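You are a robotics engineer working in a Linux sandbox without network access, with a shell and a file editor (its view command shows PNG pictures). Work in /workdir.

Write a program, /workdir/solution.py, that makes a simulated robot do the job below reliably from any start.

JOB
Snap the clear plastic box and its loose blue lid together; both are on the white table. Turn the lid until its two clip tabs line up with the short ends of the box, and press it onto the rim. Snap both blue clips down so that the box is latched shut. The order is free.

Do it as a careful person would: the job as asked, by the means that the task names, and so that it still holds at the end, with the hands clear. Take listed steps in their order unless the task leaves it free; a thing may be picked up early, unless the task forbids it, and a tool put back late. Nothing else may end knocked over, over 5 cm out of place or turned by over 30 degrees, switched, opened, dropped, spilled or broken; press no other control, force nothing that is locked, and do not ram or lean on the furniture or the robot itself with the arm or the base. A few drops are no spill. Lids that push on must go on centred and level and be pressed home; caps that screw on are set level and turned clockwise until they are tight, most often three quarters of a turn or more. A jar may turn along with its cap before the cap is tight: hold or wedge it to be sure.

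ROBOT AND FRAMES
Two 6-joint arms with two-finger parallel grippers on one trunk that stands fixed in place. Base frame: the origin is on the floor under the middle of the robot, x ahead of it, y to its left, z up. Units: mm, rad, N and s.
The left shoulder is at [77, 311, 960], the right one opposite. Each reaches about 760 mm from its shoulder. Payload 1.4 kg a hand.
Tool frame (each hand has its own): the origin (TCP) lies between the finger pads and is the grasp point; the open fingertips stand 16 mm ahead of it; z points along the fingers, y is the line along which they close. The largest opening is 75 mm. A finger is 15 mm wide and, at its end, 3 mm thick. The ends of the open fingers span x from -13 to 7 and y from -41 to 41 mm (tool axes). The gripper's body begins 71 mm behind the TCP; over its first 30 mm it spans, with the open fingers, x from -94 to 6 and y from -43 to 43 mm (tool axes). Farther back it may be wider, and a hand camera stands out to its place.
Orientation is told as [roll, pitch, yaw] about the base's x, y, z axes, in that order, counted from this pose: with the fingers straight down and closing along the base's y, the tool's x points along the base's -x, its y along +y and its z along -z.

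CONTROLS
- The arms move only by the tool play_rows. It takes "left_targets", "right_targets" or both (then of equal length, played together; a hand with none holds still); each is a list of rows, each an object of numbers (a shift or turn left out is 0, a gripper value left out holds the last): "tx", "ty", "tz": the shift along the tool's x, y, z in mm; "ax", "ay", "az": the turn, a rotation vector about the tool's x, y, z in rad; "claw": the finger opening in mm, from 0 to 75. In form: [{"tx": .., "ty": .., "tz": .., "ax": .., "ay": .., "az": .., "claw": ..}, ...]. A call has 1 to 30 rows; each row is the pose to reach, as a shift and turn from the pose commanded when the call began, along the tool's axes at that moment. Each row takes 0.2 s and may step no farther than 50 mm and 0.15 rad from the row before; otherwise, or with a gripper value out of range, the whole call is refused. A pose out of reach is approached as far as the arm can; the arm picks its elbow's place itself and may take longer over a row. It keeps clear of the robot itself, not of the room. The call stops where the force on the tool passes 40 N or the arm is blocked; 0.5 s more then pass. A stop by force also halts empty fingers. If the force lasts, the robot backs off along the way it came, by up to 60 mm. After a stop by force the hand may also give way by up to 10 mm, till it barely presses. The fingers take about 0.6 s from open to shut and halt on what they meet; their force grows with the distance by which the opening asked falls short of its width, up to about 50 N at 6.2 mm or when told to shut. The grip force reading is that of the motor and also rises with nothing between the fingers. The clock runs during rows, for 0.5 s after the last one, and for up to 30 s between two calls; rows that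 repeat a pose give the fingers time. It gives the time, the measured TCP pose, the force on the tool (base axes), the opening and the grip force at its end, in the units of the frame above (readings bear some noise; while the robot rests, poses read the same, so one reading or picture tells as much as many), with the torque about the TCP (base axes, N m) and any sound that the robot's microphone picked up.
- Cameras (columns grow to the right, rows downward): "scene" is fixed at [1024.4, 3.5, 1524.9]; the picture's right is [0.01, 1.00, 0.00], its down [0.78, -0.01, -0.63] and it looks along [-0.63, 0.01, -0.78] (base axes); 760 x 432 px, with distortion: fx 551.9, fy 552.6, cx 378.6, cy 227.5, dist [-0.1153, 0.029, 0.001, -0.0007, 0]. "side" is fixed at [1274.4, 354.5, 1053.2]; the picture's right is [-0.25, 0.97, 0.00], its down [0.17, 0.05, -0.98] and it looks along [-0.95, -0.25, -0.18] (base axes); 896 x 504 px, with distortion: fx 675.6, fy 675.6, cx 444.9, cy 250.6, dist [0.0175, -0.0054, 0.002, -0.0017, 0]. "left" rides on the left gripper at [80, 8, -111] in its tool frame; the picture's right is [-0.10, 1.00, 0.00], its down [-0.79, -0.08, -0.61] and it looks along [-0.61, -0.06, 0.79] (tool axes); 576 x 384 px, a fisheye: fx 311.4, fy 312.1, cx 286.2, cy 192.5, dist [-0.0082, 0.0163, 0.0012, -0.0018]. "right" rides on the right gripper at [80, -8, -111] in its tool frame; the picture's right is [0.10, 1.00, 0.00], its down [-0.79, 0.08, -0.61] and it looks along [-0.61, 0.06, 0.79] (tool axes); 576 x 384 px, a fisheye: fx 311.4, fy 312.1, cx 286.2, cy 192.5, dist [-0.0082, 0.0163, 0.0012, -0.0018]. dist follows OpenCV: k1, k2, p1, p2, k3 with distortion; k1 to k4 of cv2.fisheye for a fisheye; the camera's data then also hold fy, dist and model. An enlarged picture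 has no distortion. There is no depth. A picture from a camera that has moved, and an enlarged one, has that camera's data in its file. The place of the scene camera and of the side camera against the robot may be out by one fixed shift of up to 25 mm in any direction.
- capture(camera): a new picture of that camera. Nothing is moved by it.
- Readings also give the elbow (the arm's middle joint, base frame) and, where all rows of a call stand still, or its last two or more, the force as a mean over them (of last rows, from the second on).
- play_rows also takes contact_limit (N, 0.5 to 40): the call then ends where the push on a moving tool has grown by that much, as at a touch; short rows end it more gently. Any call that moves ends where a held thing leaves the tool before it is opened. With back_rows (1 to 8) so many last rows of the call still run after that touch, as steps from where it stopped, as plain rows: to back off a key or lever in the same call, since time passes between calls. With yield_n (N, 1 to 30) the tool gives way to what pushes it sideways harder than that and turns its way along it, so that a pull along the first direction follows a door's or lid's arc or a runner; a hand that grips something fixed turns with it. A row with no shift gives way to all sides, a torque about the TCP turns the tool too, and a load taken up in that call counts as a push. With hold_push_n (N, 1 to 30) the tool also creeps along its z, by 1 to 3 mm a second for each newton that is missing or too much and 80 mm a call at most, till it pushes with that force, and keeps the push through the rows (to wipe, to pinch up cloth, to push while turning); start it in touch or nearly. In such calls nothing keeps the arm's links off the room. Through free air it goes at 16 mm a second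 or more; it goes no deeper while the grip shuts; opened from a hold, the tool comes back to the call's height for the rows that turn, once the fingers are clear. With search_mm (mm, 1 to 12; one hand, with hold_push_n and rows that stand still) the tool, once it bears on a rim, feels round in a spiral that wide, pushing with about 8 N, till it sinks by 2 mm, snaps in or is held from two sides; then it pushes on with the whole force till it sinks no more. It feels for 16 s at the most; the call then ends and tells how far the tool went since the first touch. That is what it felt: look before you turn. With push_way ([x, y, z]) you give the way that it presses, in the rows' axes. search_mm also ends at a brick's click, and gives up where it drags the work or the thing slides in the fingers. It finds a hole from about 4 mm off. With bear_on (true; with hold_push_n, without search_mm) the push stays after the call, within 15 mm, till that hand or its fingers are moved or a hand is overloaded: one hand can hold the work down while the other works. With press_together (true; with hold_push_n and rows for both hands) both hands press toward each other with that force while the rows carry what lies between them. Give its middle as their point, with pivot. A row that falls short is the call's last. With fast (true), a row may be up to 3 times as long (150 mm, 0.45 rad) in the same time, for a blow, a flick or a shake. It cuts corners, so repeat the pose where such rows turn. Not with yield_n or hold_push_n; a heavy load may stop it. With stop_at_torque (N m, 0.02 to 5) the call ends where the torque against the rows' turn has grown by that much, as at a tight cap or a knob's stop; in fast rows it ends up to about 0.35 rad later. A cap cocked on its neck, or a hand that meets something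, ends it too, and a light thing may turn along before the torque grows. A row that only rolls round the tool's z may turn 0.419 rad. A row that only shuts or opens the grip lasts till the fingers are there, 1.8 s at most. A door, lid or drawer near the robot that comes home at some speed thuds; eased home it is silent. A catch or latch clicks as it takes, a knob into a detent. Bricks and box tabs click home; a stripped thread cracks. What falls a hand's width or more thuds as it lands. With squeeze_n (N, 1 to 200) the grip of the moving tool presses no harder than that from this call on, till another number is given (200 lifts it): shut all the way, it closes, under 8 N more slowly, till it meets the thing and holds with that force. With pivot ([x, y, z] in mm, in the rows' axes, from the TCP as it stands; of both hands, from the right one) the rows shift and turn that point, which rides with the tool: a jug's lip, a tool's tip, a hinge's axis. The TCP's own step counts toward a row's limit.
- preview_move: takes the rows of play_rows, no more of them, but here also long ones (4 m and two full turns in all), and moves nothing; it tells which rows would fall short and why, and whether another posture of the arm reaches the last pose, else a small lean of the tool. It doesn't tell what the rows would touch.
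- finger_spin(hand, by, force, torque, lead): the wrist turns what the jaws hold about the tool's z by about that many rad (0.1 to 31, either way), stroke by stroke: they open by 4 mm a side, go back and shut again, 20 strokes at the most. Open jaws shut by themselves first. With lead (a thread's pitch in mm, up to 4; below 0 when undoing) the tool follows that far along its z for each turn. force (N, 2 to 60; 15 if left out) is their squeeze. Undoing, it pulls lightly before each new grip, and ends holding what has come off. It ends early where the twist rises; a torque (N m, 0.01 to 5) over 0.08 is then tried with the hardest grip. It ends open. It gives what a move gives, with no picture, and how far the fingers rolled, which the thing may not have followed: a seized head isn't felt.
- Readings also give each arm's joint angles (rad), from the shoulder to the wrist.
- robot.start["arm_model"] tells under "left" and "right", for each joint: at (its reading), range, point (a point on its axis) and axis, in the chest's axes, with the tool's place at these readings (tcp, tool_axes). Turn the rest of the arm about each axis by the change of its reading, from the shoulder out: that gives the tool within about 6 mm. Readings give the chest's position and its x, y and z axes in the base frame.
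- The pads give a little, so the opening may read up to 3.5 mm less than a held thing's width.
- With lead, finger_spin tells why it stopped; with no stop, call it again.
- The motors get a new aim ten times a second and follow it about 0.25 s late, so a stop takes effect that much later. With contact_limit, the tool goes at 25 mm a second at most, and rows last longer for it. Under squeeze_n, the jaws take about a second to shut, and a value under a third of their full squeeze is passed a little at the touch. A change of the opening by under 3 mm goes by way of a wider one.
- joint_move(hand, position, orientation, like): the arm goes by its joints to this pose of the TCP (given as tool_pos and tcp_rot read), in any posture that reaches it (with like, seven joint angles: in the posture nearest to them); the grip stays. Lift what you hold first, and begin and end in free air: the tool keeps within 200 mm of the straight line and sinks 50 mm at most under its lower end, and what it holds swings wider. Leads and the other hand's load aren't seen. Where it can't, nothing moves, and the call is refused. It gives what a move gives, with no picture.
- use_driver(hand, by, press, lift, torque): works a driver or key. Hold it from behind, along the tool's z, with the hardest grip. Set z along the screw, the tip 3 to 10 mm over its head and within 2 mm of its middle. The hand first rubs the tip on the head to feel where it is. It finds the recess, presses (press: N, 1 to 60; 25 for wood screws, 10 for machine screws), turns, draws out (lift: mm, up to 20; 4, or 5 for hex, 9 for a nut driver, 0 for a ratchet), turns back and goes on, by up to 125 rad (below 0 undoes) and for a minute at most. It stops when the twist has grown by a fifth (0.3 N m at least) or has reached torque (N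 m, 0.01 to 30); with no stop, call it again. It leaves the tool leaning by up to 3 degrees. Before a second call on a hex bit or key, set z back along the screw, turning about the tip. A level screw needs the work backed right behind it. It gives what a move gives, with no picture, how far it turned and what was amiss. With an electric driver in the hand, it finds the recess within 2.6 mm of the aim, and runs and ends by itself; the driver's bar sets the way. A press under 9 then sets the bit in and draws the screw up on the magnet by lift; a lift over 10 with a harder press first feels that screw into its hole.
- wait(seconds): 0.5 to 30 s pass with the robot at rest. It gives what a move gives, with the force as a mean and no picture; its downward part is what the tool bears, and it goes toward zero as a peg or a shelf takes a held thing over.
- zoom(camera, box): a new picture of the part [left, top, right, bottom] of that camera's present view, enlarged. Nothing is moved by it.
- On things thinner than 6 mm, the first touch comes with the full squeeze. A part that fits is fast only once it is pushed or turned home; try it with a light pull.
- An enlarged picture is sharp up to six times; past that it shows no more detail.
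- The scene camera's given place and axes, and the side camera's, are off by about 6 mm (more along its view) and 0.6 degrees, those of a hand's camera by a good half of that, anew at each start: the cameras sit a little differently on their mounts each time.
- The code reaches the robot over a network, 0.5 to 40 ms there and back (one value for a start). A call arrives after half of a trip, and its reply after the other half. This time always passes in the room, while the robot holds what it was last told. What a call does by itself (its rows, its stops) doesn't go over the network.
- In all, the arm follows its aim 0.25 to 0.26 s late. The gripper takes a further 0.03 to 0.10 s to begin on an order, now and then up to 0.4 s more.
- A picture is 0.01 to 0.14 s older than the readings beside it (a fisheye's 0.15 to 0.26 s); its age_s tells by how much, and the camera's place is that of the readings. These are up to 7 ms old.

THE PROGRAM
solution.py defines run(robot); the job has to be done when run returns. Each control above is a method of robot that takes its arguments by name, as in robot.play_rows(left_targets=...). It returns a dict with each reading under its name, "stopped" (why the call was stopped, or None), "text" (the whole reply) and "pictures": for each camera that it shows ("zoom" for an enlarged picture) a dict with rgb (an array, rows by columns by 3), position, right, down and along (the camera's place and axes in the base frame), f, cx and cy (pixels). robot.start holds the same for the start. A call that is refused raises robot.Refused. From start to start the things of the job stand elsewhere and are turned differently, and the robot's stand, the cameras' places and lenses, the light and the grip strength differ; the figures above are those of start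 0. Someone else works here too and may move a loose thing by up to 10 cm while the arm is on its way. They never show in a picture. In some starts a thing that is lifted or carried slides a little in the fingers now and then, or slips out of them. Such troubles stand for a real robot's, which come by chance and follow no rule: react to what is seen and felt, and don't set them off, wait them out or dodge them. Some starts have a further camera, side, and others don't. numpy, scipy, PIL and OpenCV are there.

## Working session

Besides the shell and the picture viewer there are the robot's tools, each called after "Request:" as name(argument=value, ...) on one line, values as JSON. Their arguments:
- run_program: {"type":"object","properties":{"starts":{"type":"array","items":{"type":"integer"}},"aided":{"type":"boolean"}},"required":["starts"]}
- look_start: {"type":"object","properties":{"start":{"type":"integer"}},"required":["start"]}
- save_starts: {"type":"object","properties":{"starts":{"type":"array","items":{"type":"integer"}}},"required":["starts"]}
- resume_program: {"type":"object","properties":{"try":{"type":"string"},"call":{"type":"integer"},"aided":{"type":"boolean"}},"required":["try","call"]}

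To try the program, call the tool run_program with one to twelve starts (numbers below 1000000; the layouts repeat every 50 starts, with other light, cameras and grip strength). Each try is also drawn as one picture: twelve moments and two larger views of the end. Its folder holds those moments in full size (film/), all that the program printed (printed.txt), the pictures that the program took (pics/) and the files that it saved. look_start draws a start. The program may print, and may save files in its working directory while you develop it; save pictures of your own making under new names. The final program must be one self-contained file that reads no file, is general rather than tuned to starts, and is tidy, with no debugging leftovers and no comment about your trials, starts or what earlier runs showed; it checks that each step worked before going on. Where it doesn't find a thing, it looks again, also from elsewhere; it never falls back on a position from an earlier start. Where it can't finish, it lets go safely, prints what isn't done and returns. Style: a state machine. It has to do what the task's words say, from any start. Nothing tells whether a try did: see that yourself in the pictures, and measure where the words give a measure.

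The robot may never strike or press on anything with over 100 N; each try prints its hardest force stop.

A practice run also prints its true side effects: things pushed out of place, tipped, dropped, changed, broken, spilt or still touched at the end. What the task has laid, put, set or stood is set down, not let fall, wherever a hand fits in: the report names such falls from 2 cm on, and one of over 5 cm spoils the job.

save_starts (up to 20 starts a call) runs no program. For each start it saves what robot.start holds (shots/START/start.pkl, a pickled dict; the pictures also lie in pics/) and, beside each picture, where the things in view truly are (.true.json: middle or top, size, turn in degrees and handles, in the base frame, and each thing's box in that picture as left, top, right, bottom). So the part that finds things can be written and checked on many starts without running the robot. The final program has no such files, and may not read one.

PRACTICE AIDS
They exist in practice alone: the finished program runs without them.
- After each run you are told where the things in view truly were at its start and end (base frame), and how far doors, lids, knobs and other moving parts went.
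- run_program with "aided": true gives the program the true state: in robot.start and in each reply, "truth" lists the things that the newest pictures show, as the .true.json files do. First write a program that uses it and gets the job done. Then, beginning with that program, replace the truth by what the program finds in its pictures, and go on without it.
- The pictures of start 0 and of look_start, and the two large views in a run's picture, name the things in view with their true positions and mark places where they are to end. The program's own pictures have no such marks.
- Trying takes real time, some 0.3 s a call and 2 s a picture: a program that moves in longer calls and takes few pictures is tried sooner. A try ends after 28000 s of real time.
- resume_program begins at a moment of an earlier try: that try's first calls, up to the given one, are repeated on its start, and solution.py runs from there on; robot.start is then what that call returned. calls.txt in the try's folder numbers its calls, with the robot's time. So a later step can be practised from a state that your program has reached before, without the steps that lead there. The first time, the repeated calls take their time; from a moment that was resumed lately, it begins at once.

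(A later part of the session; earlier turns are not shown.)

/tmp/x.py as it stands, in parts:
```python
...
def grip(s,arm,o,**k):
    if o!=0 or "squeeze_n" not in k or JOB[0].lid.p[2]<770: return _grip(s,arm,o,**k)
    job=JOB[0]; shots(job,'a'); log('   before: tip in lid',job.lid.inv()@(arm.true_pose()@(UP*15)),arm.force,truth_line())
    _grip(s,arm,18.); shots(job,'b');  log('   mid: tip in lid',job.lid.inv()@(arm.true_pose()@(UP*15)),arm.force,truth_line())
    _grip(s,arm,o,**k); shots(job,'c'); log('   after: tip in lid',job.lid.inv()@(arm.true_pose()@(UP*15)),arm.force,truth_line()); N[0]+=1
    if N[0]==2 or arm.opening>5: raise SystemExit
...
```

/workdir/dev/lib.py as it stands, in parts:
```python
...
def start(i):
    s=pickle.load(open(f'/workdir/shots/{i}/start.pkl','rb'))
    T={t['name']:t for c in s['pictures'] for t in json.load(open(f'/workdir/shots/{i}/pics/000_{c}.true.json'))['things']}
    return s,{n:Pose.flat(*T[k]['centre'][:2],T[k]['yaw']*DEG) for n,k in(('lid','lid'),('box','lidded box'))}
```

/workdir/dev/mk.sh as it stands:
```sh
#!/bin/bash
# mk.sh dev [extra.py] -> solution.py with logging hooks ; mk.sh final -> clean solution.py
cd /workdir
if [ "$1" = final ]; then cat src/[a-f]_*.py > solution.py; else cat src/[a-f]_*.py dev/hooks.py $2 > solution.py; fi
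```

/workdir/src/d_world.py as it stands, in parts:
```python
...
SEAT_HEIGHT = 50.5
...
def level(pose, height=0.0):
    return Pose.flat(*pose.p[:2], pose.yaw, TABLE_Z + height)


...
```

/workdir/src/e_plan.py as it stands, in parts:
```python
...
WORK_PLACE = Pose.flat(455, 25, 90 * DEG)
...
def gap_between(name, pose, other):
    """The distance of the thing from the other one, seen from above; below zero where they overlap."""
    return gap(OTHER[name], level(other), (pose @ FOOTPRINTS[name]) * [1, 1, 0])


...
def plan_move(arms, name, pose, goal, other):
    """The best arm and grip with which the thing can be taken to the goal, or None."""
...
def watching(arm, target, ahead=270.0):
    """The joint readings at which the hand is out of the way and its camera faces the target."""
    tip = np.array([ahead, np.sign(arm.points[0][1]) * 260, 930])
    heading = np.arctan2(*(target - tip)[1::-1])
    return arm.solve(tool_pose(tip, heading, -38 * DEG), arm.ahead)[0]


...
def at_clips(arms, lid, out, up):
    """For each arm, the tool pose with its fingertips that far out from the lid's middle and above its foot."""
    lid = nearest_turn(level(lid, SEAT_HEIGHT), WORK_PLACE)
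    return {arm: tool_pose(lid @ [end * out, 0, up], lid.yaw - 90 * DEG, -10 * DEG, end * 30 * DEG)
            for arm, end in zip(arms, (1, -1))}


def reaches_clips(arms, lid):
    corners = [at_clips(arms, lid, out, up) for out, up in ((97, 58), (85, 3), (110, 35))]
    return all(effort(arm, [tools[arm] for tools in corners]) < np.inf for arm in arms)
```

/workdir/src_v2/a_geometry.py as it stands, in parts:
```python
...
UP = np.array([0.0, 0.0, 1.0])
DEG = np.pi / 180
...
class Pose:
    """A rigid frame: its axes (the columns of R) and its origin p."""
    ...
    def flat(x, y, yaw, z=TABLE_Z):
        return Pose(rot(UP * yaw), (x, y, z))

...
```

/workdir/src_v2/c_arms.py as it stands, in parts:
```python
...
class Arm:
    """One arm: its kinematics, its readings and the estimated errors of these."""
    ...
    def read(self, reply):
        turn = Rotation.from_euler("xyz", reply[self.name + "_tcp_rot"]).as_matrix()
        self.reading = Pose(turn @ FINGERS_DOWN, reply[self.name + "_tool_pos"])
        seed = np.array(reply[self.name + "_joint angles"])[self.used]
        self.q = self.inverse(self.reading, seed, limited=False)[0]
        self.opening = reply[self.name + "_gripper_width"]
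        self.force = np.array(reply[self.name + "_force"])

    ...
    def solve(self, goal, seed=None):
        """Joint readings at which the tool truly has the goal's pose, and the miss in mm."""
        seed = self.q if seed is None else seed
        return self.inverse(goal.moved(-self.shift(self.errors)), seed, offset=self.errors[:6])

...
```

```bash
cd /workdir && cat src/d_world.py; cat dev/hooks.py dev/mc.py dev/story.sh dev/brief.sh dev/x_slip_near.py
```

```text
# ---------------------------------------------------------------- what is where

ARM_SIGMA = np.r_[np.array([1, 1.5, 1.5, 6, 3, 3]) * DEG, [10] * 3, [3] * 3, [0.4 * DEG] * 3]
ARM_DRIFT = np.r_[np.array([0.05, 0.1, 0.1, 0.3, 0.3, 0.2]) * DEG, [0.7] * 3, [0] * 6]
CAMERA_SIGMA = np.r_[[16] * 3, [0.6 * DEG] * 3]
ON_TABLE = np.array([100, 100, 0.3, 0.15 * DEG, 0.15 * DEG, 1.0])
GATE = 35.0


class World:
    """A Kalman filter over the errors of the arms and the cameras and the poses of the two things.

    Each sighting of a thing thus also calibrates the camera, and the arm that carries it."""

    BLOCKS = {"left": slice(0, 15), "right": slice(15, 30), "scene": slice(30, 36), "side": slice(36, 42),
              "lid": slice(42, 48), "box": slice(48, 54)}

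    def __init__(self, arms):
        self.arms = {arm.name: arm for arm in arms}
        self.postures = {arm.name: arm.q for arm in arms}
        self.sigma = np.r_[ARM_SIGMA, ARM_SIGMA, CAMERA_SIGMA, CAMERA_SIGMA, ON_TABLE, ON_TABLE]
        self.state, self.covariance = np.zeros(54), np.diag(self.sigma ** 2)
        self.anchors, self.holders = {}, {}

    def place(self, name, pose, sigma, holder=None):
        """Begins the thing's estimate anew; a held thing rides with its holder's tool."""
        block = self.BLOCKS[name]
        self.anchors[name] = holder.true_pose().inv() @ pose if holder else pose
        self.holders[name] = holder
        self.state[block] = self.covariance[block] = self.covariance[:, block] = 0
        self.loosen(name, sigma)

    def memory(self):
        return self.state.copy(), self.covariance.copy(), dict(self.anchors), dict(self.holders)

    def recall(self, memory):
        self.state, self.covariance, self.anchors, self.holders = memory
        self.calibrate()

    def calibrate(self):
        for arm in self.arms.values():
            arm.errors = self.state[self.BLOCKS[arm.name]].copy()

    def loosen(self, name, sigma):
        block = self.BLOCKS[name]
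        self.covariance[block, block] += np.diag(np.square(sigma))

    def drift(self):
        """An arm's errors change as it moves."""
        for name, arm in self.arms.items():
            self.loosen(name, ARM_DRIFT * np.sqrt(np.linalg.norm(arm.q - self.postures[name]) + 0.02))
            self.postures[name] = arm.q

    def pose(self, name, state=None):
        state = self.state if state is None else state
        own, holder = state[self.BLOCKS[name]], self.holders[name]
        pose = self.anchors[name].moved(own[:3], own[3:])
        return holder.true_pose(errors=state[self.BLOCKS[holder.name]]) @ pose if holder else pose

    def camera(self, view, state=None):
        own = (self.state if state is None else state)[self.BLOCKS[view.camera]]
        arm = self.arms.get(view.camera)
        if arm is None:
            return view.given.moved(own[:3], own[3:])
        return arm.true_pose(errors=own) @ (arm.reading.inv() @ view.given).moved(own[9:12], own[12:])

    def expect(self, name, view, state=None):
        """Where the thing should be seen, and how that depends on the state."""
        def seen(x):
            return view.pose @ self.camera(view, x).inv() @ self.pose(name, x)

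        state = self.state if state is None else state
        pose, slope = seen(state), np.zeros((6, len(state)))
        holder = self.holders[name]
        for part in {name, view.camera, holder.name if holder else name}:
            for i in range(len(state))[self.BLOCKS[part]]:
                nudge = 1e-3 * self.sigma[i]
                slope[:, i] = pose.step_to(seen(state + nudge * np.eye(len(state))[i])) / nudge
        return pose, slope

    def absorb(self, name, view, sighting):
        """Takes the sighting in, unless it contradicts what is known."""
        ray = sighting.pose.p - view.pose.p
        noise = sighting.covariance * max(1.0, 10 * (1 - sighting.purity)) ** 2
        noise += np.diag([0.3] * 3 + [0.25 * DEG] * 3) ** 2
        noise[:3, :3] += 0.004 ** 2 * np.outer(ray, ray)
        state = self.state
        for _ in range(3):
            pose, slope = self.expect(name, view, state)
            measured = min(sighting.pose, sighting.pose.half_turned(), key=lambda p: -p.R[:, 0] @ pose.R[:, 0])
            surprise = pose.step_to(measured) + slope @ (state - self.state)
            weight = np.linalg.inv(slope @ self.covariance @ slope.T + noise)
            gain = self.covariance @ slope.T @ weight
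            state = self.state + gain @ surprise
        self.misfit = surprise @ weight @ surprise
        if self.misfit > GATE:
            return False
        self.state = state
        self.covariance -= gain @ slope @ self.covariance
        self.covariance = (self.covariance + self.covariance.T) / 2
        self.calibrate()
        return True


SEAT_HEIGHT = 50.5
RIM_HEIGHT = 61.0
NUDGED = np.array([5, 5, 0, 0, 0, 3 * DEG])
SHIFTED = np.array([4, 4, 4, 3 * DEG, 3 * DEG, 3 * DEG])
TABLE_MIDDLE = Pose.flat(520, 100, 0)


def level(pose, height=0.0):
    return Pose.flat(*pose.p[:2], pose.yaw, TABLE_Z + height)


def is_on_table(pose):
    return abs(pose.p[2] - TABLE_Z) < 3 and pose.tilt < 3 * DEG


def is_seated(lid, slack=1.0):
    return abs(lid.p[2] - TABLE_Z - SEAT_HEIGHT) < 2.2 * slack and lid.tilt < 1.6 * DEG * slack


class Eyes:
    """Looks for the things with every camera that has them in its field."""

    def __init__(self, robot, hands, world):
        self.robot, self.hands, self.world = robot, hands, world
        pictures = robot.start["pictures"]
        self.cameras = [View(name, pictures[name]) for name in ("scene", "side", "right", "left") if name in pictures]
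        self.mounts = {view.camera: world.arms[view.camera].reading.inv() @ view.given
                       for view in self.cameras if view.camera in world.arms}
        self.shapes = {"lid": OPEN_LID, "box": BOX}
        self.views = []

    def whole(self, camera):
        view = View(camera, self.robot.capture(camera=camera)["pictures"][camera])
        view.pose = self.world.camera(view)
        return view

    def framed(self, field, points):
        """A picture of the points, enlarged where that helps; None if they are out of the camera's field."""
        if field.camera in self.mounts:
            field.given = self.world.arms[field.camera].reading @ self.mounts[field.camera]
        field.pose = self.world.camera(field)
        pixels, size = field.project(points), np.array([field.width, field.height])
        if field.shows(pixels).mean() < 0.2:
            return None
        low, high = np.clip(pixels.min(0), 0, size), np.clip(pixels.max(0), 0, size)
        share = ((high - low + 70 * field.px_per_mm(points.mean(0))) / size).max()
        if share > 0.65:
            return self.whole(field.camera)
        corner = np.clip((low + high - share * size) / 2, 0, size - share * size)
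        box = [int(v) for v in np.r_[corner, corner + share * size]]
        view = View(field.camera, self.robot.zoom(camera=field.camera, box=box)["pictures"]["zoom"])
        view.pose = self.world.camera(view)
        return view

    def look(self):
        """Renews what is known of the two things; gives the names of those that were seen."""
        self.hands.pause()
        self.world.drift()
        known = [self.world.pose(name) @ self.shapes[name].points for name in self.world.anchors]
        close = [view for field in self.cameras if known and (view := self.framed(field, np.vstack(known)))]
        wide, seen = [], set()
        for name in ("lid", "box"):
            held = self.world.holders.get(name)
            if "lid" in seen and is_seated(self.world.pose("lid")) and not self.world.holders["lid"]:
                self.world.place("box", level(self.world.pose("lid")), ON_TABLE)
                seen.add("box")
            elif name in self.world.anchors and self.confirm(name, close):
                seen.add(name)
            elif not held:
                wide = wide or [self.whole(field.camera) for field in self.cameras]
                if self.seek(name, wide):
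                    seen.add(name)
        self.views = wide or close
        return seen

    def sight(self, name, view, doubt=0.0, radius=0.0):
        view.pose = self.world.camera(view)
        expected, slope = self.world.expect(name, view)
        spread = slope @ self.world.covariance @ slope.T + np.diag(np.square(doubt * SHIFTED))
        return find(self.shapes[name], view, expected, spread, radius)

    def confirm(self, name, views, agreed=0):
        """Looks for the thing close to where it should be, and counts the views that agree.

        A plain sighting that surprises is put down to the thing, or to the camera if another one agreed."""
        for view in views:
            sighting = self.sight(name, view)
            if sighting.purity < 0.84:
                wider = self.sight(name, view, doubt=2.5)
                sighting = wider if wider.is_plain else sighting
            if sighting.is_fair and self.world.absorb(name, view, sighting):
                agreed += 1
            elif sighting.is_plain:
                before = self.world.memory()
                for scale in (1, 2, 4):
                    if agreed:
                        self.world.loosen(view.camera, scale * self.world.sigma[World.BLOCKS[view.camera]] / 8)
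                    else:
                        self.world.loosen(name, scale * (NUDGED if self.is_flat(name) else SHIFTED))
                    if self.world.absorb(name, view, sighting):
                        agreed += 1
                        break
                else:
                    self.world.recall(before)
        return agreed

    def is_flat(self, name):
        return not self.world.holders[name] and is_on_table(self.world.pose(name))

    def seek(self, name, views):
        """Looks for the thing all over the table, and then for the lid at any slant on or against the box."""
        before = self.world.memory()
        for view in views:
            self.world.place(name, TABLE_MIDDLE, ON_TABLE * [0, 0, 1, 1, 1, 0])
            sighting = self.sight(name, view, radius=330)
            self.world.place(name, level(sighting.pose), ON_TABLE)
            if sighting.is_plain and self.world.absorb(name, view, sighting):
                return self.confirm(name, [other for other in views if other is not view], agreed=1)
        if name == "lid":
            self.world.place(name, cover_blue(views, TABLE_MIDDLE.p + 35 * UP, np.array([230, 300, 40])), 1.3 * SHIFTED)
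            if self.confirm(name, views) > 1:
                return True
        self.world.recall(before)
        return False

    def shut_clips(self):
        """For each end of the lid, whether the last pictures show its clip down; None if none shows it."""
        lid, answers = self.world.pose("lid"), []
        for end in (1, -1):
            up = clear = False
            for view in self.views:
                view.pose = self.world.camera(view)
                margin = 2 * int(1.5 * view.px_per_mm(lid.p)) + 3
                shut = cv2.dilate(silhouette(view, lid, SHUT_LID.parts), np.ones((margin, margin)))
                for angle in (25 * DEG, 60 * DEG, CLIP_OPEN):
                    colours = view.rgb[silhouette(view, lid, clip_parts(end, angle)) > shut]
                    if len(colours) > 100 * view.px_per_mm(lid.p) ** 2:
                        blue = blueness(colours) > 0.4
                        up |= blue.mean() > 0.6
                        clear |= angle == CLIP_OPEN and (~blue & (colours[:, 0] > 0.45)).mean() > 0.7
            answers.append(False if up else True if clear else None)
        return answers



# ======== dev hooks
import pickle,time as _time
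np.set_printoptions(precision=1,suppress=True,linewidth=200)
def log(*a):
    with open('log.txt','a') as f: print(*a,file=f)
TRUTH={}; NOW=[0,0]
class Spy:
    def __init__(s,r): s.r=r; s.start=r.start; s.Refused=r.Refused
    def __getattr__(s,n):
        f=getattr(s.r,n)
        def g(**k):
            r=f(**k); NOW[1]+=1
            if 'time' in r: NOW[0]=r['time']
            if n in('zoom','capture'):
                for t in r.get('truth',[]): TRUTH[t['name']]=t
            ex=[l for l in r['text'].split('\n') if not l.startswith(('left_','right_','time','chest')) and 'joints allow' not in l]
            ex=[l for l in ex if not l.startswith('stops so far')]
            if ex and n not in('zoom','capture'): log('   TEXT',NOW,ex)
            return r
        return g
def desc(p): return f'{p.p} y{p.yaw/DEG:.1f} t{p.tilt/DEG:.1f}'
def truth_line():
    return ' | '.join(f"{t['name'][:6]} {t['centre'][:2]} y{t['yaw']} t{t['tilt']} {t['foot_top_z']}" if 'yaw' in t else f"{t['name'][:1]} {t['now']}" for t in sorted(TRUTH.values(),key=lambda t:t['name']) if 'lid' in t['name'])
_look,_sight,_absorb=Eyes.look,Eyes.sight,World.absorb
NOTE=[]
REC=[]; PICS={}; _find=find
def find(shape,view,expected,spread,radius=0.,*a,**k):
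    g=_find(shape,view,expected,spread,radius,*a,**k)
    if not hasattr(view,'key'):
        view.key=len(PICS); PICS[view.key]=(view.camera,{**view.data,'rgb':cv2.imencode('.png',view.data['rgb'])[1].tobytes()})
    P=lambda p:(p.R,p.p)
    REC.append(dict(now=tuple(NOW),pic=view.key,shape='box' if not shape.blue else 'lid' if shape is OPEN_LID else 'any',cam=P(view.pose),expected=P(expected),spread=spread,radius=radius,pose=P(g.pose),support=g.support,purity=g.purity,truth=dict(TRUTH),est={n:P(JOB[0].world.pose(n)) for n in JOB[0].world.anchors}))
    return g
JOB=[]
def sight(s,name,view,doubt=0.,radius=0.):
    g=_sight(s,name,view,doubt,radius); NOTE.append(f"{name[0]}{'*' if radius else '+' if doubt else ''}:{view.camera[:2]} {g.support:.2f}/{g.purity:.2f}"); return g
def absorb(s,name,view,g):
    ok=_absorb(s,name,view,g); NOTE.append(f"[{s.misfit:.0f}{'' if ok else '!'}]"); return ok
def look(s,*names):
    NOTE.clear(); TRUTH.clear(); t=_time.process_time(); seen=_look(s,*names)
    log(f'  look {NOW} {sorted(seen)} {_time.process_time()-t:.1f}s',' '.join(NOTE))
    log('     est',' | '.join(n+' '+desc(s.world.pose(n)) for n in('lid','box') if n in s.world.anchors))
    if TRUTH: log('     TRUE',truth_line())
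    return seen
Eyes.look,Eyes.sight,World.absorb=look,sight,absorb
def traced(cls,name,after=None):
    f=getattr(cls,name)
    def g(s,*a,**k):
        if after is None: log(name.upper(),NOW)
        r=f(s,*a,**k)
        if after: after(s,r,*a,**k)
        return r
    g.__name__=name; setattr(cls,name,g)
for n in list(Job.LIMITS)+['finish','give_up']: traced(Job,n)
traced(Hands,'grip',lambda s,r,arm,o,**k: log(f'  grip {arm.name} {o} -> {arm.opening} tip {arm.true_pose()@(UP*15)} F {arm.force}'))
traced(Eyes,'shut_clips',lambda s,r: log('  clips',r))
_take=Job.take_hold
def take_hold(s):
    m=s.move; t=m.start@m.tipping@m.grip
    log('  move',m.name,m.arm.name,'->',desc(m.goal),'tip',m.grip@(UP*15),'z',t.R[:,2]*10,f'tipping {m.tipping.tilt/DEG:.0f}')
    return _take(s)
Job.take_hold=take_hold
def run(robot):
    job=Job(Spy(robot)); JOB.append(job)
    try: job.run()
    finally:
        pickle.dump((REC,PICS),open('rec.pkl','wb'))
        for a in job.hands.arms: log('errors',a.name,a.errors[:6]/DEG,a.errors[6:12],a.errors[12:]/DEG)
        print(' '.join(f'{k[:4]}{v}' for k,v in job.visits.items() if k not in('begin','finish')))
exec(open('/workdir/dev/lib.py').read())
import sys
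rng=np.random.default_rng(int(sys.argv[1])); N=int(sys.argv[2])
def show(p): return f'({p.p[0]:.0f},{p.p[1]:.0f},{p.yaw/DEG:.0f})'
fails=0
for k in range(N):
    s,T=start(int(rng.integers(35))); arms=[Arm(n,s) for n in('left','right')]
    for a in arms:
        a.errors[:6]=rng.normal(size=6)*np.array([.7,1,1,3,2,2])*DEG; a.q=watching(a,WORK_PLACE.p)
    when=rng.integers(3); out=[]; t=time.process_time(); front=T['lid'].p[0]-190; right=T['lid'].p[1]-200; ok=False
    for step in range(8):
        if step==when:
            for _ in range(50):
                n=rng.choice(['lid','box']); an=rng.uniform(0,7); p=T[n].moved(rng.uniform(50,100)*np.array([np.cos(an),np.sin(an),0]),UP*rng.normal()*0.3*rng.integers(2))
                F=p@FOOTPRINTS[n]
                if gap_between(n,p,T[OTHER[n]])>3 and F[:,0].min()>front-10 and F[:,1].min()>right-10: T[n]=p; out.append(f'[{n} pushed {show(p)}]'); break
        m=plan_next(arms,T['lid'],T['box'])
        if m is None: break
        R=route(m.name,m.start@m.tipping,m.goal,T[OTHER[m.name]])
        out.append(f"{m.name}/{m.arm.name[0]}{' tip%.0f'%(m.tipping.tilt/DEG) if m.tipping.tilt>0.01 else ''}{' HIGH' if len(R)>5 and m.goal.p[2]<751 else ''}>{show(m.goal)}")
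        if m.goal.p[2]>751:
            if step<when: when=step+1; out.pop(); continue
            ok=True; out.append('' if reaches_clips(arms,m.goal) else 'NOCLIP'); out.append('' if plan_press(arms,m.goal) else 'NOPRESS'); break
        T[m.name]=m.goal
    fails+=not ok
    print('ok  ' if ok else 'FAIL',f'{time.process_time()-t:.0f}s',' '.join(out),'' if ok else f"lid{show(T['lid'])} box{show(T['box'])}",flush=True)
print(fails,'of',N)
#!/bin/bash
# story.sh run: one line per move with the true state before it
awk '/TRUE/{t=$0; sub(/.*\| lid \[/,"lid [",t); sub(/ \| r.*/,"",t); gsub(/\.0/,"",t); sub(/ t0 \[750, 811\]/,"",t); sub(/lidded/,"box",t)}
/^  move/{m=$0; sub(/ y-?[0-9.]+ t[0-9.]+ tip.*z /," z",m); gsub(/ +/," ",m); printf "\n%s >>%s", t, m}
/grip .* 0.0 ->/{printf " w%s",$5} /EMULATED/{printf " EMU%s",$4} /left the tool/{printf " SLIP"} /heard/{h=$0; sub(/.*heard: /,"",h); sub(/.\]/,"",h); printf " (%s)",h} /stopped in/&&!/left the tool/{printf " STOP"} /out of reach/{printf " REACH"} /^(SET_LID|SEARCH|PRESS|SNAP|GIVE)/{printf " %s",tolower(substr($1,1,4))} END{print ""}' /workdir/runs/$1/log.txt | sed 's/tipping 0//'
#!/bin/bash
# brief.sh run [from-pattern]: states, moves and changing truth
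grep -v "^     est\|^  look\|^errors\|clips \[F" /workdir/runs/$1/log.txt | sed 's/TRUE l [-0-9.]* | //; s/ | r [-0-9.]*$//; s/ tip \[.*F / F /' | awk -v pat="${2:-.}" '$0 ~ pat {on=1} on && (!/lidded/ || prev!=$0) {print} /lidded/{prev=$0}' | cut -c1-150

# ---- dev: emulated slips during the carry over the box
RNG=np.random.default_rng(); SLIPS=[3]
_carry=Job.carry_toward
def carry_toward(s,goal,name=None):
    if name is None and s.move.name=='lid' and goal.p[2]>751 and SLIPS[0]>0:
        arm=s.world.holders['lid']; way=s.way_to('lid',goal)
        if len(way)==3:
            SLIPS[0]-=1; u=RNG.choice([RNG.uniform(1.2,1.6),RNG.uniform(1.85,2.0)]); k=int(u)
            for t in way[:k+1]: s.hands.glide({arm:t},step=14)
            s.hands.glide({arm:between(way[k],way[k+1],u-k)},step=14)
            log(f'  EMULATED SLIP at {u:.2f}',desc(s.lid))
            s.hands.grip(arm,22.); s.hands.glide({arm:arm.true_pose().moved(UP*10)}); s.hands.grip(arm,0.)
            raise Blocked('emulated slip')
    return _carry(s,goal,name)
Job.carry_toward=carry_toward
```

```bash
cd /workdir && dev/mk.sh dev && ls runs | tail -8 && dev/story.sh 034_start28 && ls runs/034_start28 && python3 - <<'E'
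exec(open('/workdir/dev/lib.py').read())
for i in range(35):
    s,T=start(i)
    print(i, np.round(T['box'].p[:2]), round(T['box'].yaw/DEG), np.round(T['lid'].p[:2]), 'dist', round(np.linalg.norm((T['box'].p-WORK_PLACE.p)[:2])))
E
```

```text
033_start19
033_start20
033_start21
034_start20
034_start22
034_start27
034_start28
034_start33

lid [570, 0] y-90 t0 [750, 767] | box [502, 325] y135 >> move lid right -> [ 575. -105. 750.] z[-0. 3.1 -9.5]  w10.7
lid [568, -108] y-90 t0 [750, 767] | box [502, 325] y135 >> move box left -> [455. 25. 750.] z[ 0.9 0.9 -9.9]  w6.7
lid [568, -108] y-90 t0 [750, 767] | box [446, 23] y90 >> move lid right -> [450. 26.3 800.5] z[-0. 4.4 -9. ]  w10.9 EMU1.87 w0.0
lid [435, 9] y-89 t10 [795, 840] | box [446, 23] y90 >> move lid right -> [ 485. -135. 750.] z[-0.1 4.4 -9. ]  w10.7
lid [477, -135] y-179 t0 [750, 767] | box [446, 23] y90 >> move lid right -> [ 575. -105. 750.] z[ 0. 0. -10.]  w10.8
lid [569, -109] y90 t0 [750, 767] | box [446, 23] y90 >> move lid right -> [449.5 25.7 800.5] z[-0. 4.4 -9. ]  w10.8 EMU1.89 w0.0
lid [433, 10] y91 t9 [795, 837] | box [446, 23] y90 >> move lid right -> [ 485. -135. 750.] z[-0.1 4.4 -9. ]  w11.1
lid [474, -137] y0 t0 [750, 767] | box [444, 25] y87 >> move lid right -> [ 575. -105. 750.] z[ -0. 0. -10.]  w10.2
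lid [569, -106] y-90 t0 [750, 767] | box [444, 25] y87 >> move lid right -> [447.1 27.3 800.5] z[ 0. 4.4 -9. ]  w10.6 EMU1.94 w0.0
lid [424, 16] y-90 t12 [795, 838] | box [444, 25] y87 >> move lid right -> [ 485. -135. 750.] z[-0. 4.4 -9. ]  w11.3
lid [476, -136] y-180 t0 [750, 767] | box [444, 25] y87 >> move lid right -> [ 575. -105. 750.] z[ -0. 0. -10.]  w10.7
lid [574, -106] y90 t0 [750, 767] | box [444, 25] y87 >> move lid right -> [447. 27.1 800.5] z[-0. 4.4 -9. ]  w10.4 set_ (snap) pres snap (click, click)
calls.txt
film
film.png
log.txt
pics
printed.txt
rec.pkl
solution.py
0 [637. 162.] 178 [570. -50.] dist 228
1 [483.  98.] 118 [ 520. -100.] dist 78
2 [457.  96.] -92 [570. -50.] dist 71
3 [419. 194.] 92 [520. -50.] dist 173
4 [591. 259.] 98 [520. -50.] dist 271
5 [447. 258.] -131 [470. -50.] dist 233
6 [420. 174.] 49 [ 520. -100.] dist 153
7 [454. 277.] -68 [520.   0.] dist 252
8 [514. 243.] 38 [ 520. -100.] dist 226
9 [592. 255.] 27 [570.   0.] dist 268
10 [591. 156.] -26 [520. -50.] dist 189
11 [431. 227.] 19 [470. -50.] dist 203
12 [568. 170.] 156 [570. -50.] dist 184
13 [405. 221.] 147 [520. -50.] dist 202
14 [535. 308.] 76 [470.   0.] dist 294
15 [431. 205.] 62 [570. -50.] dist 182
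16 [560.  88.] 44 [ 520. -100.] dist 122
17 [509. 237.] 137 [520.   0.] dist 219
18 [609.  75.] -70 [ 470. -100.] dist 162
19 [622. 132.] 71 [ 520. -100.] dist 198
20 [500. 146.] -27 [ 520. -100.] dist 129
21 [623. 208.] -80 [520. -50.] dist 248
22 [470. 127.] 141 [ 520. -100.] dist 103
23 [651. 170.] 85 [520. -50.] dist 244
24 [490. 176.] 176 [470.   0.] dist 155
25 [521. 277.] 14 [520. -50.] dist 260
26 [440. 249.] -77 [520. -50.] dist 225
27 [634. 214.] -21 [570.   0.] dist 260
28 [502. 325.] 135 [570.   0.] dist 304
29 [510. 283.] -171 [520. -50.] dist 264
30 [350. 153.] 50 [470. -50.] dist 166
31 [557. 217.] 69 [520. -50.] dist 217
32 [474. 135.] 20 [470. -50.] dist 112
33 [501. 230.] -66 [570. -50.] dist 210
34 [595. 157.] 84 [570. -50.] dist 192
```

Request:
run_program(starts=[28], aided=true)

```text
start 28: the program ran to its end; ended at 296 s after 184 calls; force stops 0; side effects: none; picture: runs/035_start28/film.png
truly, at the start (base frame, mm): lidded box middle [502.0, 325.0, 780.0], turned 135.0 degrees; right lid clip middle [570.0, -94.0, 775.0], turned to 98.6 degrees (shut 0.0, open 100.0); left lid clip middle [570.0, 94.0, 775.0], turned to 98.6 degrees (shut 0.0, open 100.0); lid middle [570.0, 0.0, 758.0], turned -90.0 degrees
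truly, at the end (base frame, mm): lidded box middle [459.0, 28.0, 780.0], turned 90.0 degrees; right lid clip middle [460.0, -57.0, 804.0], turned to -0.0 degrees (shut 0.0, open 100.0); left lid clip middle [459.0, 113.0, 804.0], turned to -0.0 degrees (shut 0.0, open 100.0); lid middle [460.0, 28.0, 809.0], turned -90.0 degrees
truly, parts that move: right lid clip turns from 0 (shut) to 100 (open) degrees: 98.6 at the start, -0 to 98.6 on the way, -0 at the end; left lid clip turns from 0 (shut) to 100 (open) degrees: 98.6 at the start, -0 to 98.6 on the way, -0 at the end
Done: the lid is on the box and both clips are shut.
surv6 shif2 pick1 set_1 pres1 snap1
```

```bash
cd /workdir && grep -rl -i "charger" --include=*.json --include=*.txt . | head; cat shots/28/pics/000_scene.true.json | head -c 2500; echo; grep -i -h "charger" -r runs/*/calls.txt runs/*/printed.txt runs/*/log.txt | head -5
```

```text
{"time_s": 0.0, "things": [{"name": "lidded box", "centre": [502.0, 325.0, 780.0], "size": [162.0, 90.0, 61.0], "yaw": 135.0, "tilt": 0, "foot_top_z": [750.0, 811.0], "box": [499, 239, 585, 339]}, {"name": "right lid clip", "centre": [570.0, -94.0, 775.0], "handles": [[570.0, -101.0, 782.0]], "moves": "turns", "axis": [-1.0, 0.0, 0.0], "pivot": [570.0, -80.0, 768.0], "now": 98.6, "shut_open": [0.0, 100.0], "box": [253, 365, 276, 400]}, {"name": "left lid clip", "centre": [570.0, 94.0, 775.0], "handles": [[570.0, 101.0, 782.0]], "moves": "turns", "axis": [1.0, 0.0, 0.0], "pivot": [570.0, 80.0, 768.0], "now": 98.6, "shut_open": [0.0, 100.0], "box": [388, 339, 415, 375]}, {"name": "lid", "centre": [570.0, 0.0, 758.0], "size": [170.0, 98.0, 17.0], "yaw": -90.0, "tilt": 0, "foot_top_z": [750.0, 767.0], "box": [270, 338, 400, 421]}]}
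```

View /workdir/runs/034_start28/film.png

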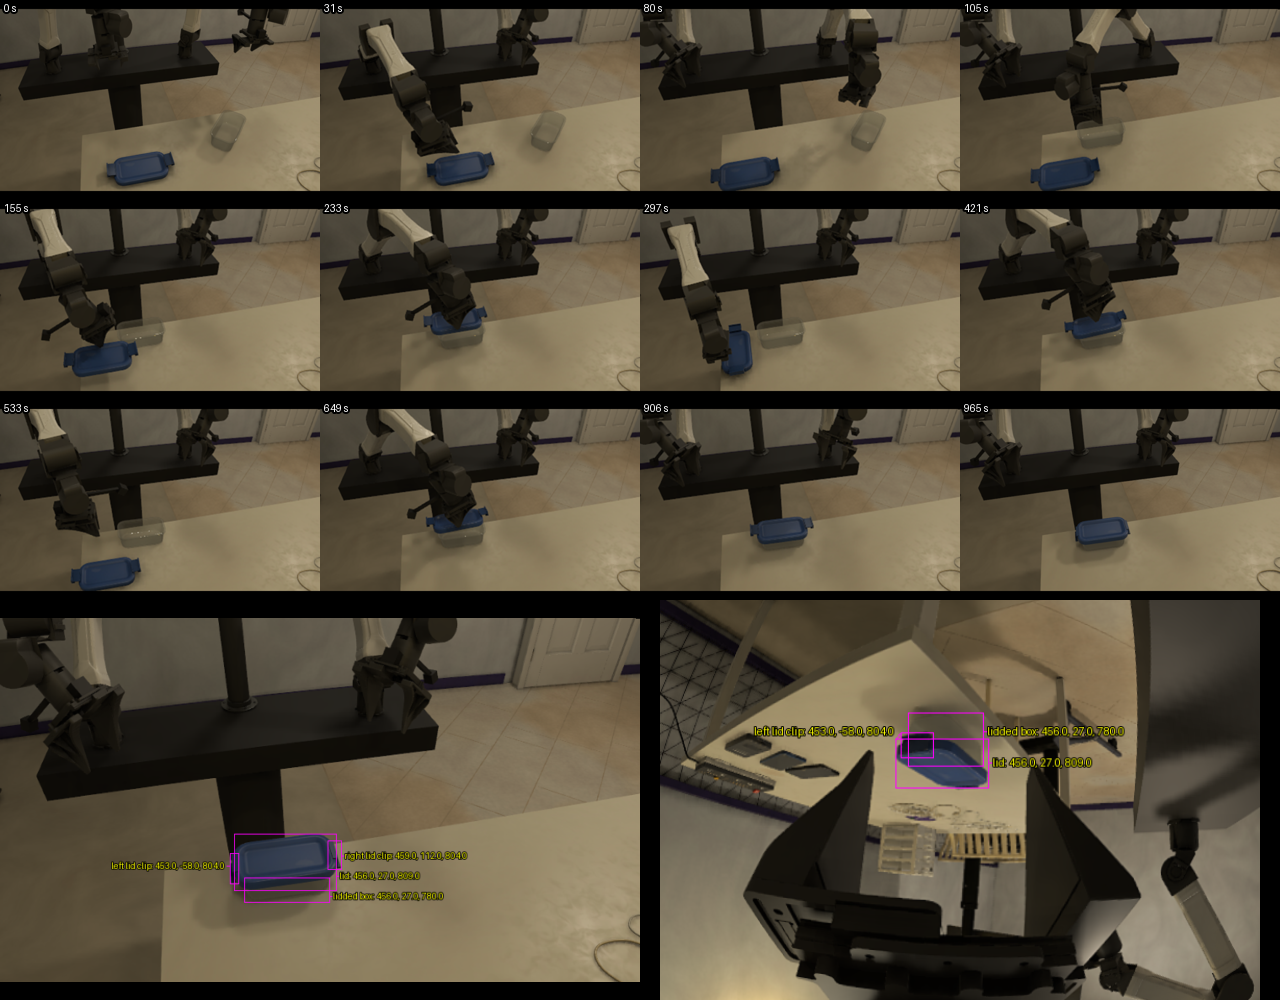

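```bash
cd /workdir && printf '\nWORK_PLACE = Pose.flat(455, -5, 90 * DEG)\n' > dev/x_far.py && dev/mk.sh dev dev/x_far.py
```

```text
(no output)
```

Request:
run_program(starts=[28,14], aided=true)

```text
start 28: the program ran to its end; ended at 327 s after 206 calls; force stops 0; side effects: charger box was pushed out of place; picture: runs/036_start28/film.png
truly, at the start (base frame, mm): lidded box middle [502.0, 325.0, 780.0], turned 135.0 degrees; right lid clip middle [570.0, -94.0, 775.0], turned to 98.6 degrees (shut 0.0, open 100.0); left lid clip middle [570.0, 94.0, 775.0], turned to 98.6 degrees (shut 0.0, open 100.0); lid middle [570.0, 0.0, 758.0], turned -90.0 degrees
truly, at the end (base frame, mm): lidded box middle [459.0, -2.0, 780.0], turned 92.0 degrees; right lid clip middle [462.0, -87.0, 804.0], turned to -0.0 degrees (shut 0.0, open 100.0); left lid clip middle [457.0, 83.0, 804.0], turned to -0.0 degrees (shut 0.0, open 100.0); lid middle [460.0, -2.0, 809.0], turned -88.0 degrees
truly, parts that move: right lid clip turns from 0 (shut) to 100 (open) degrees: 98.6 at the start, -0 to 98.6 on the way, -0 at the end; left lid clip turns from 0 (shut) to 100 (open) degrees: 98.6 at the start, -0 to 98.6 on the way, -0 at the end
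Done: the lid is on the box and both clips are shut.
surv7 shif3 pick1 set_1 pres1 snap1

start 14: the program ran to its end; ended at 297 s after 184 calls; force stops 0; side effects: charger box was pushed out of place; picture: runs/036_start14/film.png
truly, at the start (base frame, mm): lidded box middle [535.0, 308.0, 780.0], turned 76.0 degrees; right lid clip middle [470.0, -94.0, 775.0], turned to 98.6 degrees (shut 0.0, open 100.0); left lid clip middle [470.0, 93.0, 775.0], turned to 98.6 degrees (shut 0.0, open 100.0); lid middle [470.0, 0.0, 758.0], turned -90.0 degrees
truly, at the end (base frame, mm): lidded box middle [462.0, 7.0, 780.0], turned 90.0 degrees; right lid clip middle [463.0, -78.0, 804.0], turned to -0.0 degrees (shut 0.0, open 100.0); left lid clip middle [462.0, 92.0, 804.0], turned to -0.0 degrees (shut 0.0, open 100.0); lid middle [463.0, 7.0, 809.0], turned -90.0 degrees
truly, parts that move: right lid clip turns from 0 (shut) to 100 (open) degrees: 98.6 at the start, -0 to 98.6 on the way, -0 at the end; left lid clip turns from 0 (shut) to 100 (open) degrees: 98.6 at the start, -0 to 98.6 on the way, -0 at the end
Done: the lid is on the box and both clips are shut.
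surv6 shif2 pick1 set_1 pres1 snap1
```

```bash
cd /workdir
cat dev/lib.py | head -40; cat > /tmp/feas.py <<'E'
exec(open('/workdir/dev/lib.py').read())
import sys
rng=np.random.default_rng(int(sys.argv[1]))
for x in map(int,sys.argv[2].split(',')):
  for y in (25,70,110,150,190,230):
    place=Pose.flat(x,y,90*DEG); row=[]; clips=0; n=0; sl=[]
    for lx in (470,520,570):
      for ly in (-100,-50,0):
        s,T=start(int(rng.integers(35))); arms=[Arm(n_,s) for n_ in('left','right')]
        for a in arms:
            a.errors[:6]=rng.normal(size=6)*np.array([.7,1,1,3,2,2])*DEG; a.q=watching(a,WORK_PLACE.p)
        lid=Pose.flat(lx,ly,90*DEG); n+=1
        clips+=reaches_clips(arms,level(place,SEAT_HEIGHT))
        t=at_clips(arms,place,85,3); q=arms[1].solve(t[arms[1]],arms[1].ahead)[0]; sl.append(q[2])
        if gap_between('lid',lid,place)<=15: row.append('  X  '); continue
        m=plan_move(arms,'lid',lid,level(place,SEAT_HEIGHT),place)
        if not m: row.append('  -  '); continue
        z=m.grip.R[:,2]; row.append(f"{m.arm.name[0]}{np.degrees(np.arcsin(abs(z[0]))):02.0f}{(m.grip@(UP*15))[0]:+03.0f}"[:6])
    print(x,y,'clips',clips,'/',n,'elbow %.2f'%np.min(sl),' '.join(row),flush=True)
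E
(python3 /tmp/feas.py 1 440,455 > /tmp/f1.txt &  python3 /tmp/feas.py 2 475,495 > /tmp/f2.txt; wait); cat /tmp/f1.txt /tmp/f2.txt
```

```text
import glob,pickle,json,time,sys
exec(''.join(open(f).read() for f in sorted(glob.glob('/workdir/src/[a-f]_*.py'))))
np.set_printoptions(precision=2,suppress=True,linewidth=170)
def draw(shape,v,pose,im=None,col=None):
    if im is None: im=(255*(v.data['rgb'][:,:,::-1]/255.)**0.8).astype('uint8').copy()
    P,n=outline(shape,pose,v)
    if len(P)==0: return im
    px=v.project(pose@P); sc=v.px_per_mm(pose.p)
    o,f=edge_offsets(v,shape.blue,px,n,max(2,sc),sc); hid=hidden(v,shape.blue,px,n)
    for q,ok,h in zip(px,f&(np.abs(o)<max(0.8,0.4*sc)),hid): cv2.circle(im,(int(round(q[0])),int(round(q[1]))),1 if col is None else 0,col or((0,255,0) if ok else (0,200,255) if h else (0,0,255)),-1)
    return im
SHAPES={'lid':OPEN_LID,'box':BOX,'shut':ANY_LID,'any':ANY_LID}
def records(run):
    R,P=pickle.load(open(f'/workdir/runs/{run}/rec.pkl','rb'))
    for r in R:
        r['camera']=P[r['pic']][0]; r['run']=run; r['P']=P
        for k in('cam','expected','pose'): r[k]=Pose(*r[k])
        r['est']={n:Pose(*p) for n,p in r['est'].items()}
    return R
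def view_of(r):
    c,d=r['P'][r['pic']]; v=View(c,{**d,'rgb':cv2.imdecode(np.frombuffer(d['rgb'],'uint8'),1)}); v.pose=r['cam']; return v
def montage(ims,cols,w,labels=None):
    out=[]
    for i,im in enumerate(ims):
        h=w*2//3; k=min(w/im.shape[1],h/im.shape[0]); t=np.zeros((h,w,3),'uint8'); im=cv2.resize(im,None,fx=k,fy=k,interpolation=cv2.INTER_AREA if k<1 else cv2.INTER_CUBIC)[:h,:w]; t[:im.shape[0],:im.shape[1]]=im
        if labels: cv2.putText(t,labels[i],(3,14),0,0.5,(255,0,255),1)
        out.append(t)
    while len(out)%cols: out.append(out[0]*0)
    cv2.imwrite('/tmp/a.png',np.vstack([np.hstack(out[i:i+cols]) for i in range(0,len(out),cols)]))
def loadpic(f):
    d=json.load(open(f[:-4]+'.json')); d['rgb']=cv2.imread(f)[:,:,::-1].copy(); return d
def start(i):
    s=pickle.load(open(f'/workdir/shots/{i}/start.pkl','rb'))
    T={t['name']:t for c in s['pictures'] for t in json.load(open(f'/workdir/shots/{i}/pics/000_{c}.true.json'))['things']}
    return s,{n:Pose.flat(*T[k]['centre'][:2],T[k]['yaw']*DEG) for n,k in(('lid','lid'),('box','lidded box'))}
440 25 clips 9 / 9 elbow 1.69   X     X     X     X     X     X   r18-00 r34-00 r34+38
440 70 clips 9 / 9 elbow 1.45   X     X     X     X     X     X   r18-00 r34-00 r34-00
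440 110 clips 9 / 9 elbow 1.43 r26-00   X     X   r26-00   X     X   r18-00 r34-00 r34-00
440 150 clips 9 / 9 elbow 1.24 l26-00 l18-00   X   r34-00 r34-00   X   r34-00 r34-00 r34-00
440 190 clips 9 / 9 elbow 1.07 l34-00 l18-00   X   l34-20 l34-00 l18-00 r34+20 r34+20 l34-00
440 230 clips 8 / 9 elbow 0.76 l26-00 l18-00 l10-00 l34-00 l26-00 l18-00   -     -   l34-00
455 25 clips 9 / 9 elbow 1.53   X     X     X     X     X     X   r26-00 r34+20   -  
455 70 clips 9 / 9 elbow 1.40   X     X     X     X     X     X   r34-00 r18-00   -  
455 110 clips 9 / 9 elbow 1.34 r26-00   X     X   r26-00   X     X   r26-00 r34-00 r34-00
455 150 clips 9 / 9 elbow 1.22 l26-00 l18-00   X   r34-00 r34-00   X   r34-00 r26-00 r34-00
455 190 clips 9 / 9 elbow 0.88 l26-00 l18-00   X   l34-20 l26-00   X   r34+38 r34+20 l26-00
455 230 clips 7 / 9 elbow 0.68 l26-00 l18-00 l10-00 l34-00 l34-00 l18-00   -   l34-38 l34-00
475 25 clips 9 / 9 elbow 1.47   X     X     X     X     X     X     X     X     X  
475 70 clips 9 / 9 elbow 1.31   X     X     X     X     X     X   r26-00   X     X  
475 110 clips 9 / 9 elbow 1.12 r34-00   X     X   r26-00   X     X   r26-00 r34-00   X  
475 150 clips 9 / 9 elbow 0.97 l26-00 l18-00   X   r34-00 l18-20   X   r34+20 r34-00   X  
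475 190 clips 9 / 9 elbow 0.91 l34-00 l18-00   X   l34-20 l26-00   X   r34+20   -     -  
475 230 clips 5 / 9 elbow 0.68 l26-00 l18-00 l10-00 l34-00 l34-00 l18-00   -     -   l26-00
495 25 clips 9 / 9 elbow 1.20   X     X     X     X     X     X     X     X     X  
495 70 clips 9 / 9 elbow 1.16   X     X     X     X     X     X     X     X     X  
495 110 clips 9 / 9 elbow 1.08 l26-00   X     X   r34-00   X     X   r34+20   X     X  
495 150 clips 8 / 9 elbow 0.74 l34-00 l18-20   X   l34-00 r34+38   X   r34+38 r34+38   X  
495 190 clips 4 / 9 elbow 0.68 l26-00 l18-00   X   l34-38   -     X   r34+38   -   l10-38
495 230 clips 0 / 9 elbow 0.68 l34-00 l18-00 l00-00 l34-00 l34-00 l26-00   -   l34-00 l34+20
```

```bash
cd /workdir && for d in runs/02[3-9]_* runs/03*; do f=$d/log.txt; [ -f $f ] || continue; a=$(grep TRUE $f | grep -o "| lid \[[^]]*\]" | head -1); b=$(grep TRUE $f | grep -o "| lid \[[^]]*\]" | tail -1); echo "$d $a $b $(grep -c FINISH $f) $(grep '^  move lid' $f | grep '800.5' | tail -1 | awk '{print $3}') $(grep '^  move lid' $f | grep '800.5' | tail -1 | sed 's/.* z //')"; done | sed 's/| lid//g' | awk '{print}' | head -70
```

```text
runs/023_start2  [570.0, -50.0]  [467.0, -24.0] 1  
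runs/025_start0  [570.0, -50.0]  [505.0, 68.0] 1  
runs/025_start11  [470.0, -50.0]  [470.0, -50.0] 0  
runs/025_start2  [570.0, -50.0]  [493.0, 68.0] 1  
runs/025_start3  [520.0, -50.0]  [453.0, 31.0] 1  
runs/026_start0  [570.0, -50.0]  [570.0, -50.0] 0  
runs/026_start11  [470.0, -50.0]  [454.0, 45.0] 1  
runs/026_start2  [570.0, -50.0]  [462.0, 33.0] 1  
runs/026_start5  [470.0, -50.0]  [463.0, 37.0] 1  
runs/027_start0  [570.0, -50.0]  [470.0, 27.0] 1 right [-0.   5.6 -8.3] tipping 0
runs/027_start1  [520.0, -100.0]  [469.0, 27.0] 1 right [-0.   4.4 -9. ] tipping 0
runs/027_start4  [520.0, -50.0]  [463.0, 41.0] 1 right [-0.1  3.1 -9.5] tipping 0
runs/028_start10  [520.0, -50.0]  [467.0, 39.0] 1 right [-0.   3.1 -9.5] tipping 0
runs/028_start11  [470.0, -50.0]  [467.0, 40.0] 1 right [-0.   1.7 -9.8] tipping 0
runs/028_start12  [570.0, -50.0]  [527.0, -28.0] 0 right [ 0.   5.6 -8.3] tipping 0
runs/028_start13  [520.0, -50.0]  [462.0, 27.0] 1 right [-0.   3.1 -9.5] tipping 0
runs/028_start14  [470.0, 0.0]  [463.0, 36.0] 1 right [ 0.   1.7 -9.8] tipping 0
runs/028_start15  [570.0, -50.0]  [464.0, 27.0] 1 right [ 0.   5.6 -8.3] tipping 0
runs/028_start16  [520.0, -100.0]  [464.0, 34.0] 1 right [ 3.1  3.1 -9. ] tipping 0
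runs/028_start5  [470.0, -50.0]  [458.0, 36.0] 1 right [-0.   3.1 -9.5] tipping 0
runs/028_start6  [520.0, -100.0]  [465.0, 23.0] 1 right [-0.   4.4 -9. ] tipping 0
runs/028_start7  [520.0, 0.0]  [458.0, 26.0] 1 right [-0.   3.1 -9.5] tipping 0
runs/028_start8  [520.0, -100.0]  [467.0, 28.0] 1 right [-0.   4.4 -9. ] tipping 0
runs/028_start9  [570.0, 0.0]  [459.0, 30.0] 1 right [-0.   3.1 -9.5] tipping 0
runs/029_start0  [570.0, -50.0]  [444.0, 23.0] 0 left [ 1.9 -1.3 -9.7] tipping 0
runs/029_start12  [570.0, -50.0]  [430.0, 26.0] 0 left [ 2.1  0.4 -9.8] tipping 0
runs/029_start15  [570.0, -50.0]  [465.0, 30.0] 1 right [-1.2  3.9 -9.1] tipping 0
runs/029_start3  [520.0, -50.0]  [521.0, -39.0] 0 right [-0.   3.1 -9.5] tipping 0
runs/030_start0  [570.0, -50.0]  [462.0, 33.0] 1 right [ 3.1  0.1 -9.5] tipping 0
runs/030_start12  [570.0, -50.0]  [462.0, 32.0] 1 left [ -0.    0.8 -10. ] tipping 0
runs/030_start17  [520.0, 0.0]  [448.0, 35.0] 1 right [ 0.1  1.7 -9.8] tipping 0
runs/030_start18  [470.0, -100.0]  [458.0, 42.0] 1 right [-1.3  6.7 -7.3] tipping 0
runs/030_start19  [520.0, -100.0]  [478.0, 33.0] 1 left [ 1.1 -0.6 -9.9] tipping 0
runs/030_start3  [520.0, -50.0]  [449.0, 266.0] 1 left [ -0.   -0.1 -10. ] tipping 0
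runs/031_start19  [435.0, 25.0]  [435.0, 25.0] 0  
runs/032_start0  [570.0, -50.0]  [459.0, 21.0] 0 right [ 0.8  2.7 -9.6] tipping 0
runs/032_start19  [520.0, -100.0]  [452.0, 6.0] 0 left [ -0.   -0.9 -10. ] tipping 0
runs/033_start0  [570.0, -50.0]  [470.0, 29.0] 1 right [ 2.3  2.1 -9.5] tipping 0
runs/033_start19  [520.0, -100.0]  [459.0, 27.0] 1 right [ 0.   4.4 -9. ] tipping 0
runs/033_start20  [520.0, -100.0]  [428.0, 32.0] 0 right [ 0.1  1.7 -9.8] tipping 0
runs/033_start21  [520.0, -50.0]  [466.0, 35.0] 1 right [-0.   4.4 -9. ] tipping 0
runs/034_start20  [520.0, -100.0]  [450.0, 152.0] 1 left [  0.   0. -10.] tipping 0
runs/034_start22  [520.0, -100.0]  [460.0, 30.0] 1 right [-0.   4.4 -9. ] tipping 0
runs/034_start27  [570.0, 0.0]  [468.0, 27.0] 1 right [ 0.2  1.7 -9.8] tipping 0
runs/034_start28  [570.0, 0.0]  [456.0, 27.0] 1 right [-0.   4.4 -9. ] tipping 0
runs/034_start33  [570.0, -50.0]  [471.0, 24.0] 1 right [-0.   4.4 -9. ] tipping 0
runs/035_start28  [570.0, 0.0]  [460.0, 28.0] 1 right [-0.   4.4 -9. ] tipping 0
runs/036_start14  [470.0, 0.0]  [463.0, 7.0] 1 right [-0.1  5.6 -8.3] tipping 0
runs/036_start28  [570.0, 0.0]  [460.0, -2.0] 1 right [-0.   4.4 -9. ] tipping 0
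```

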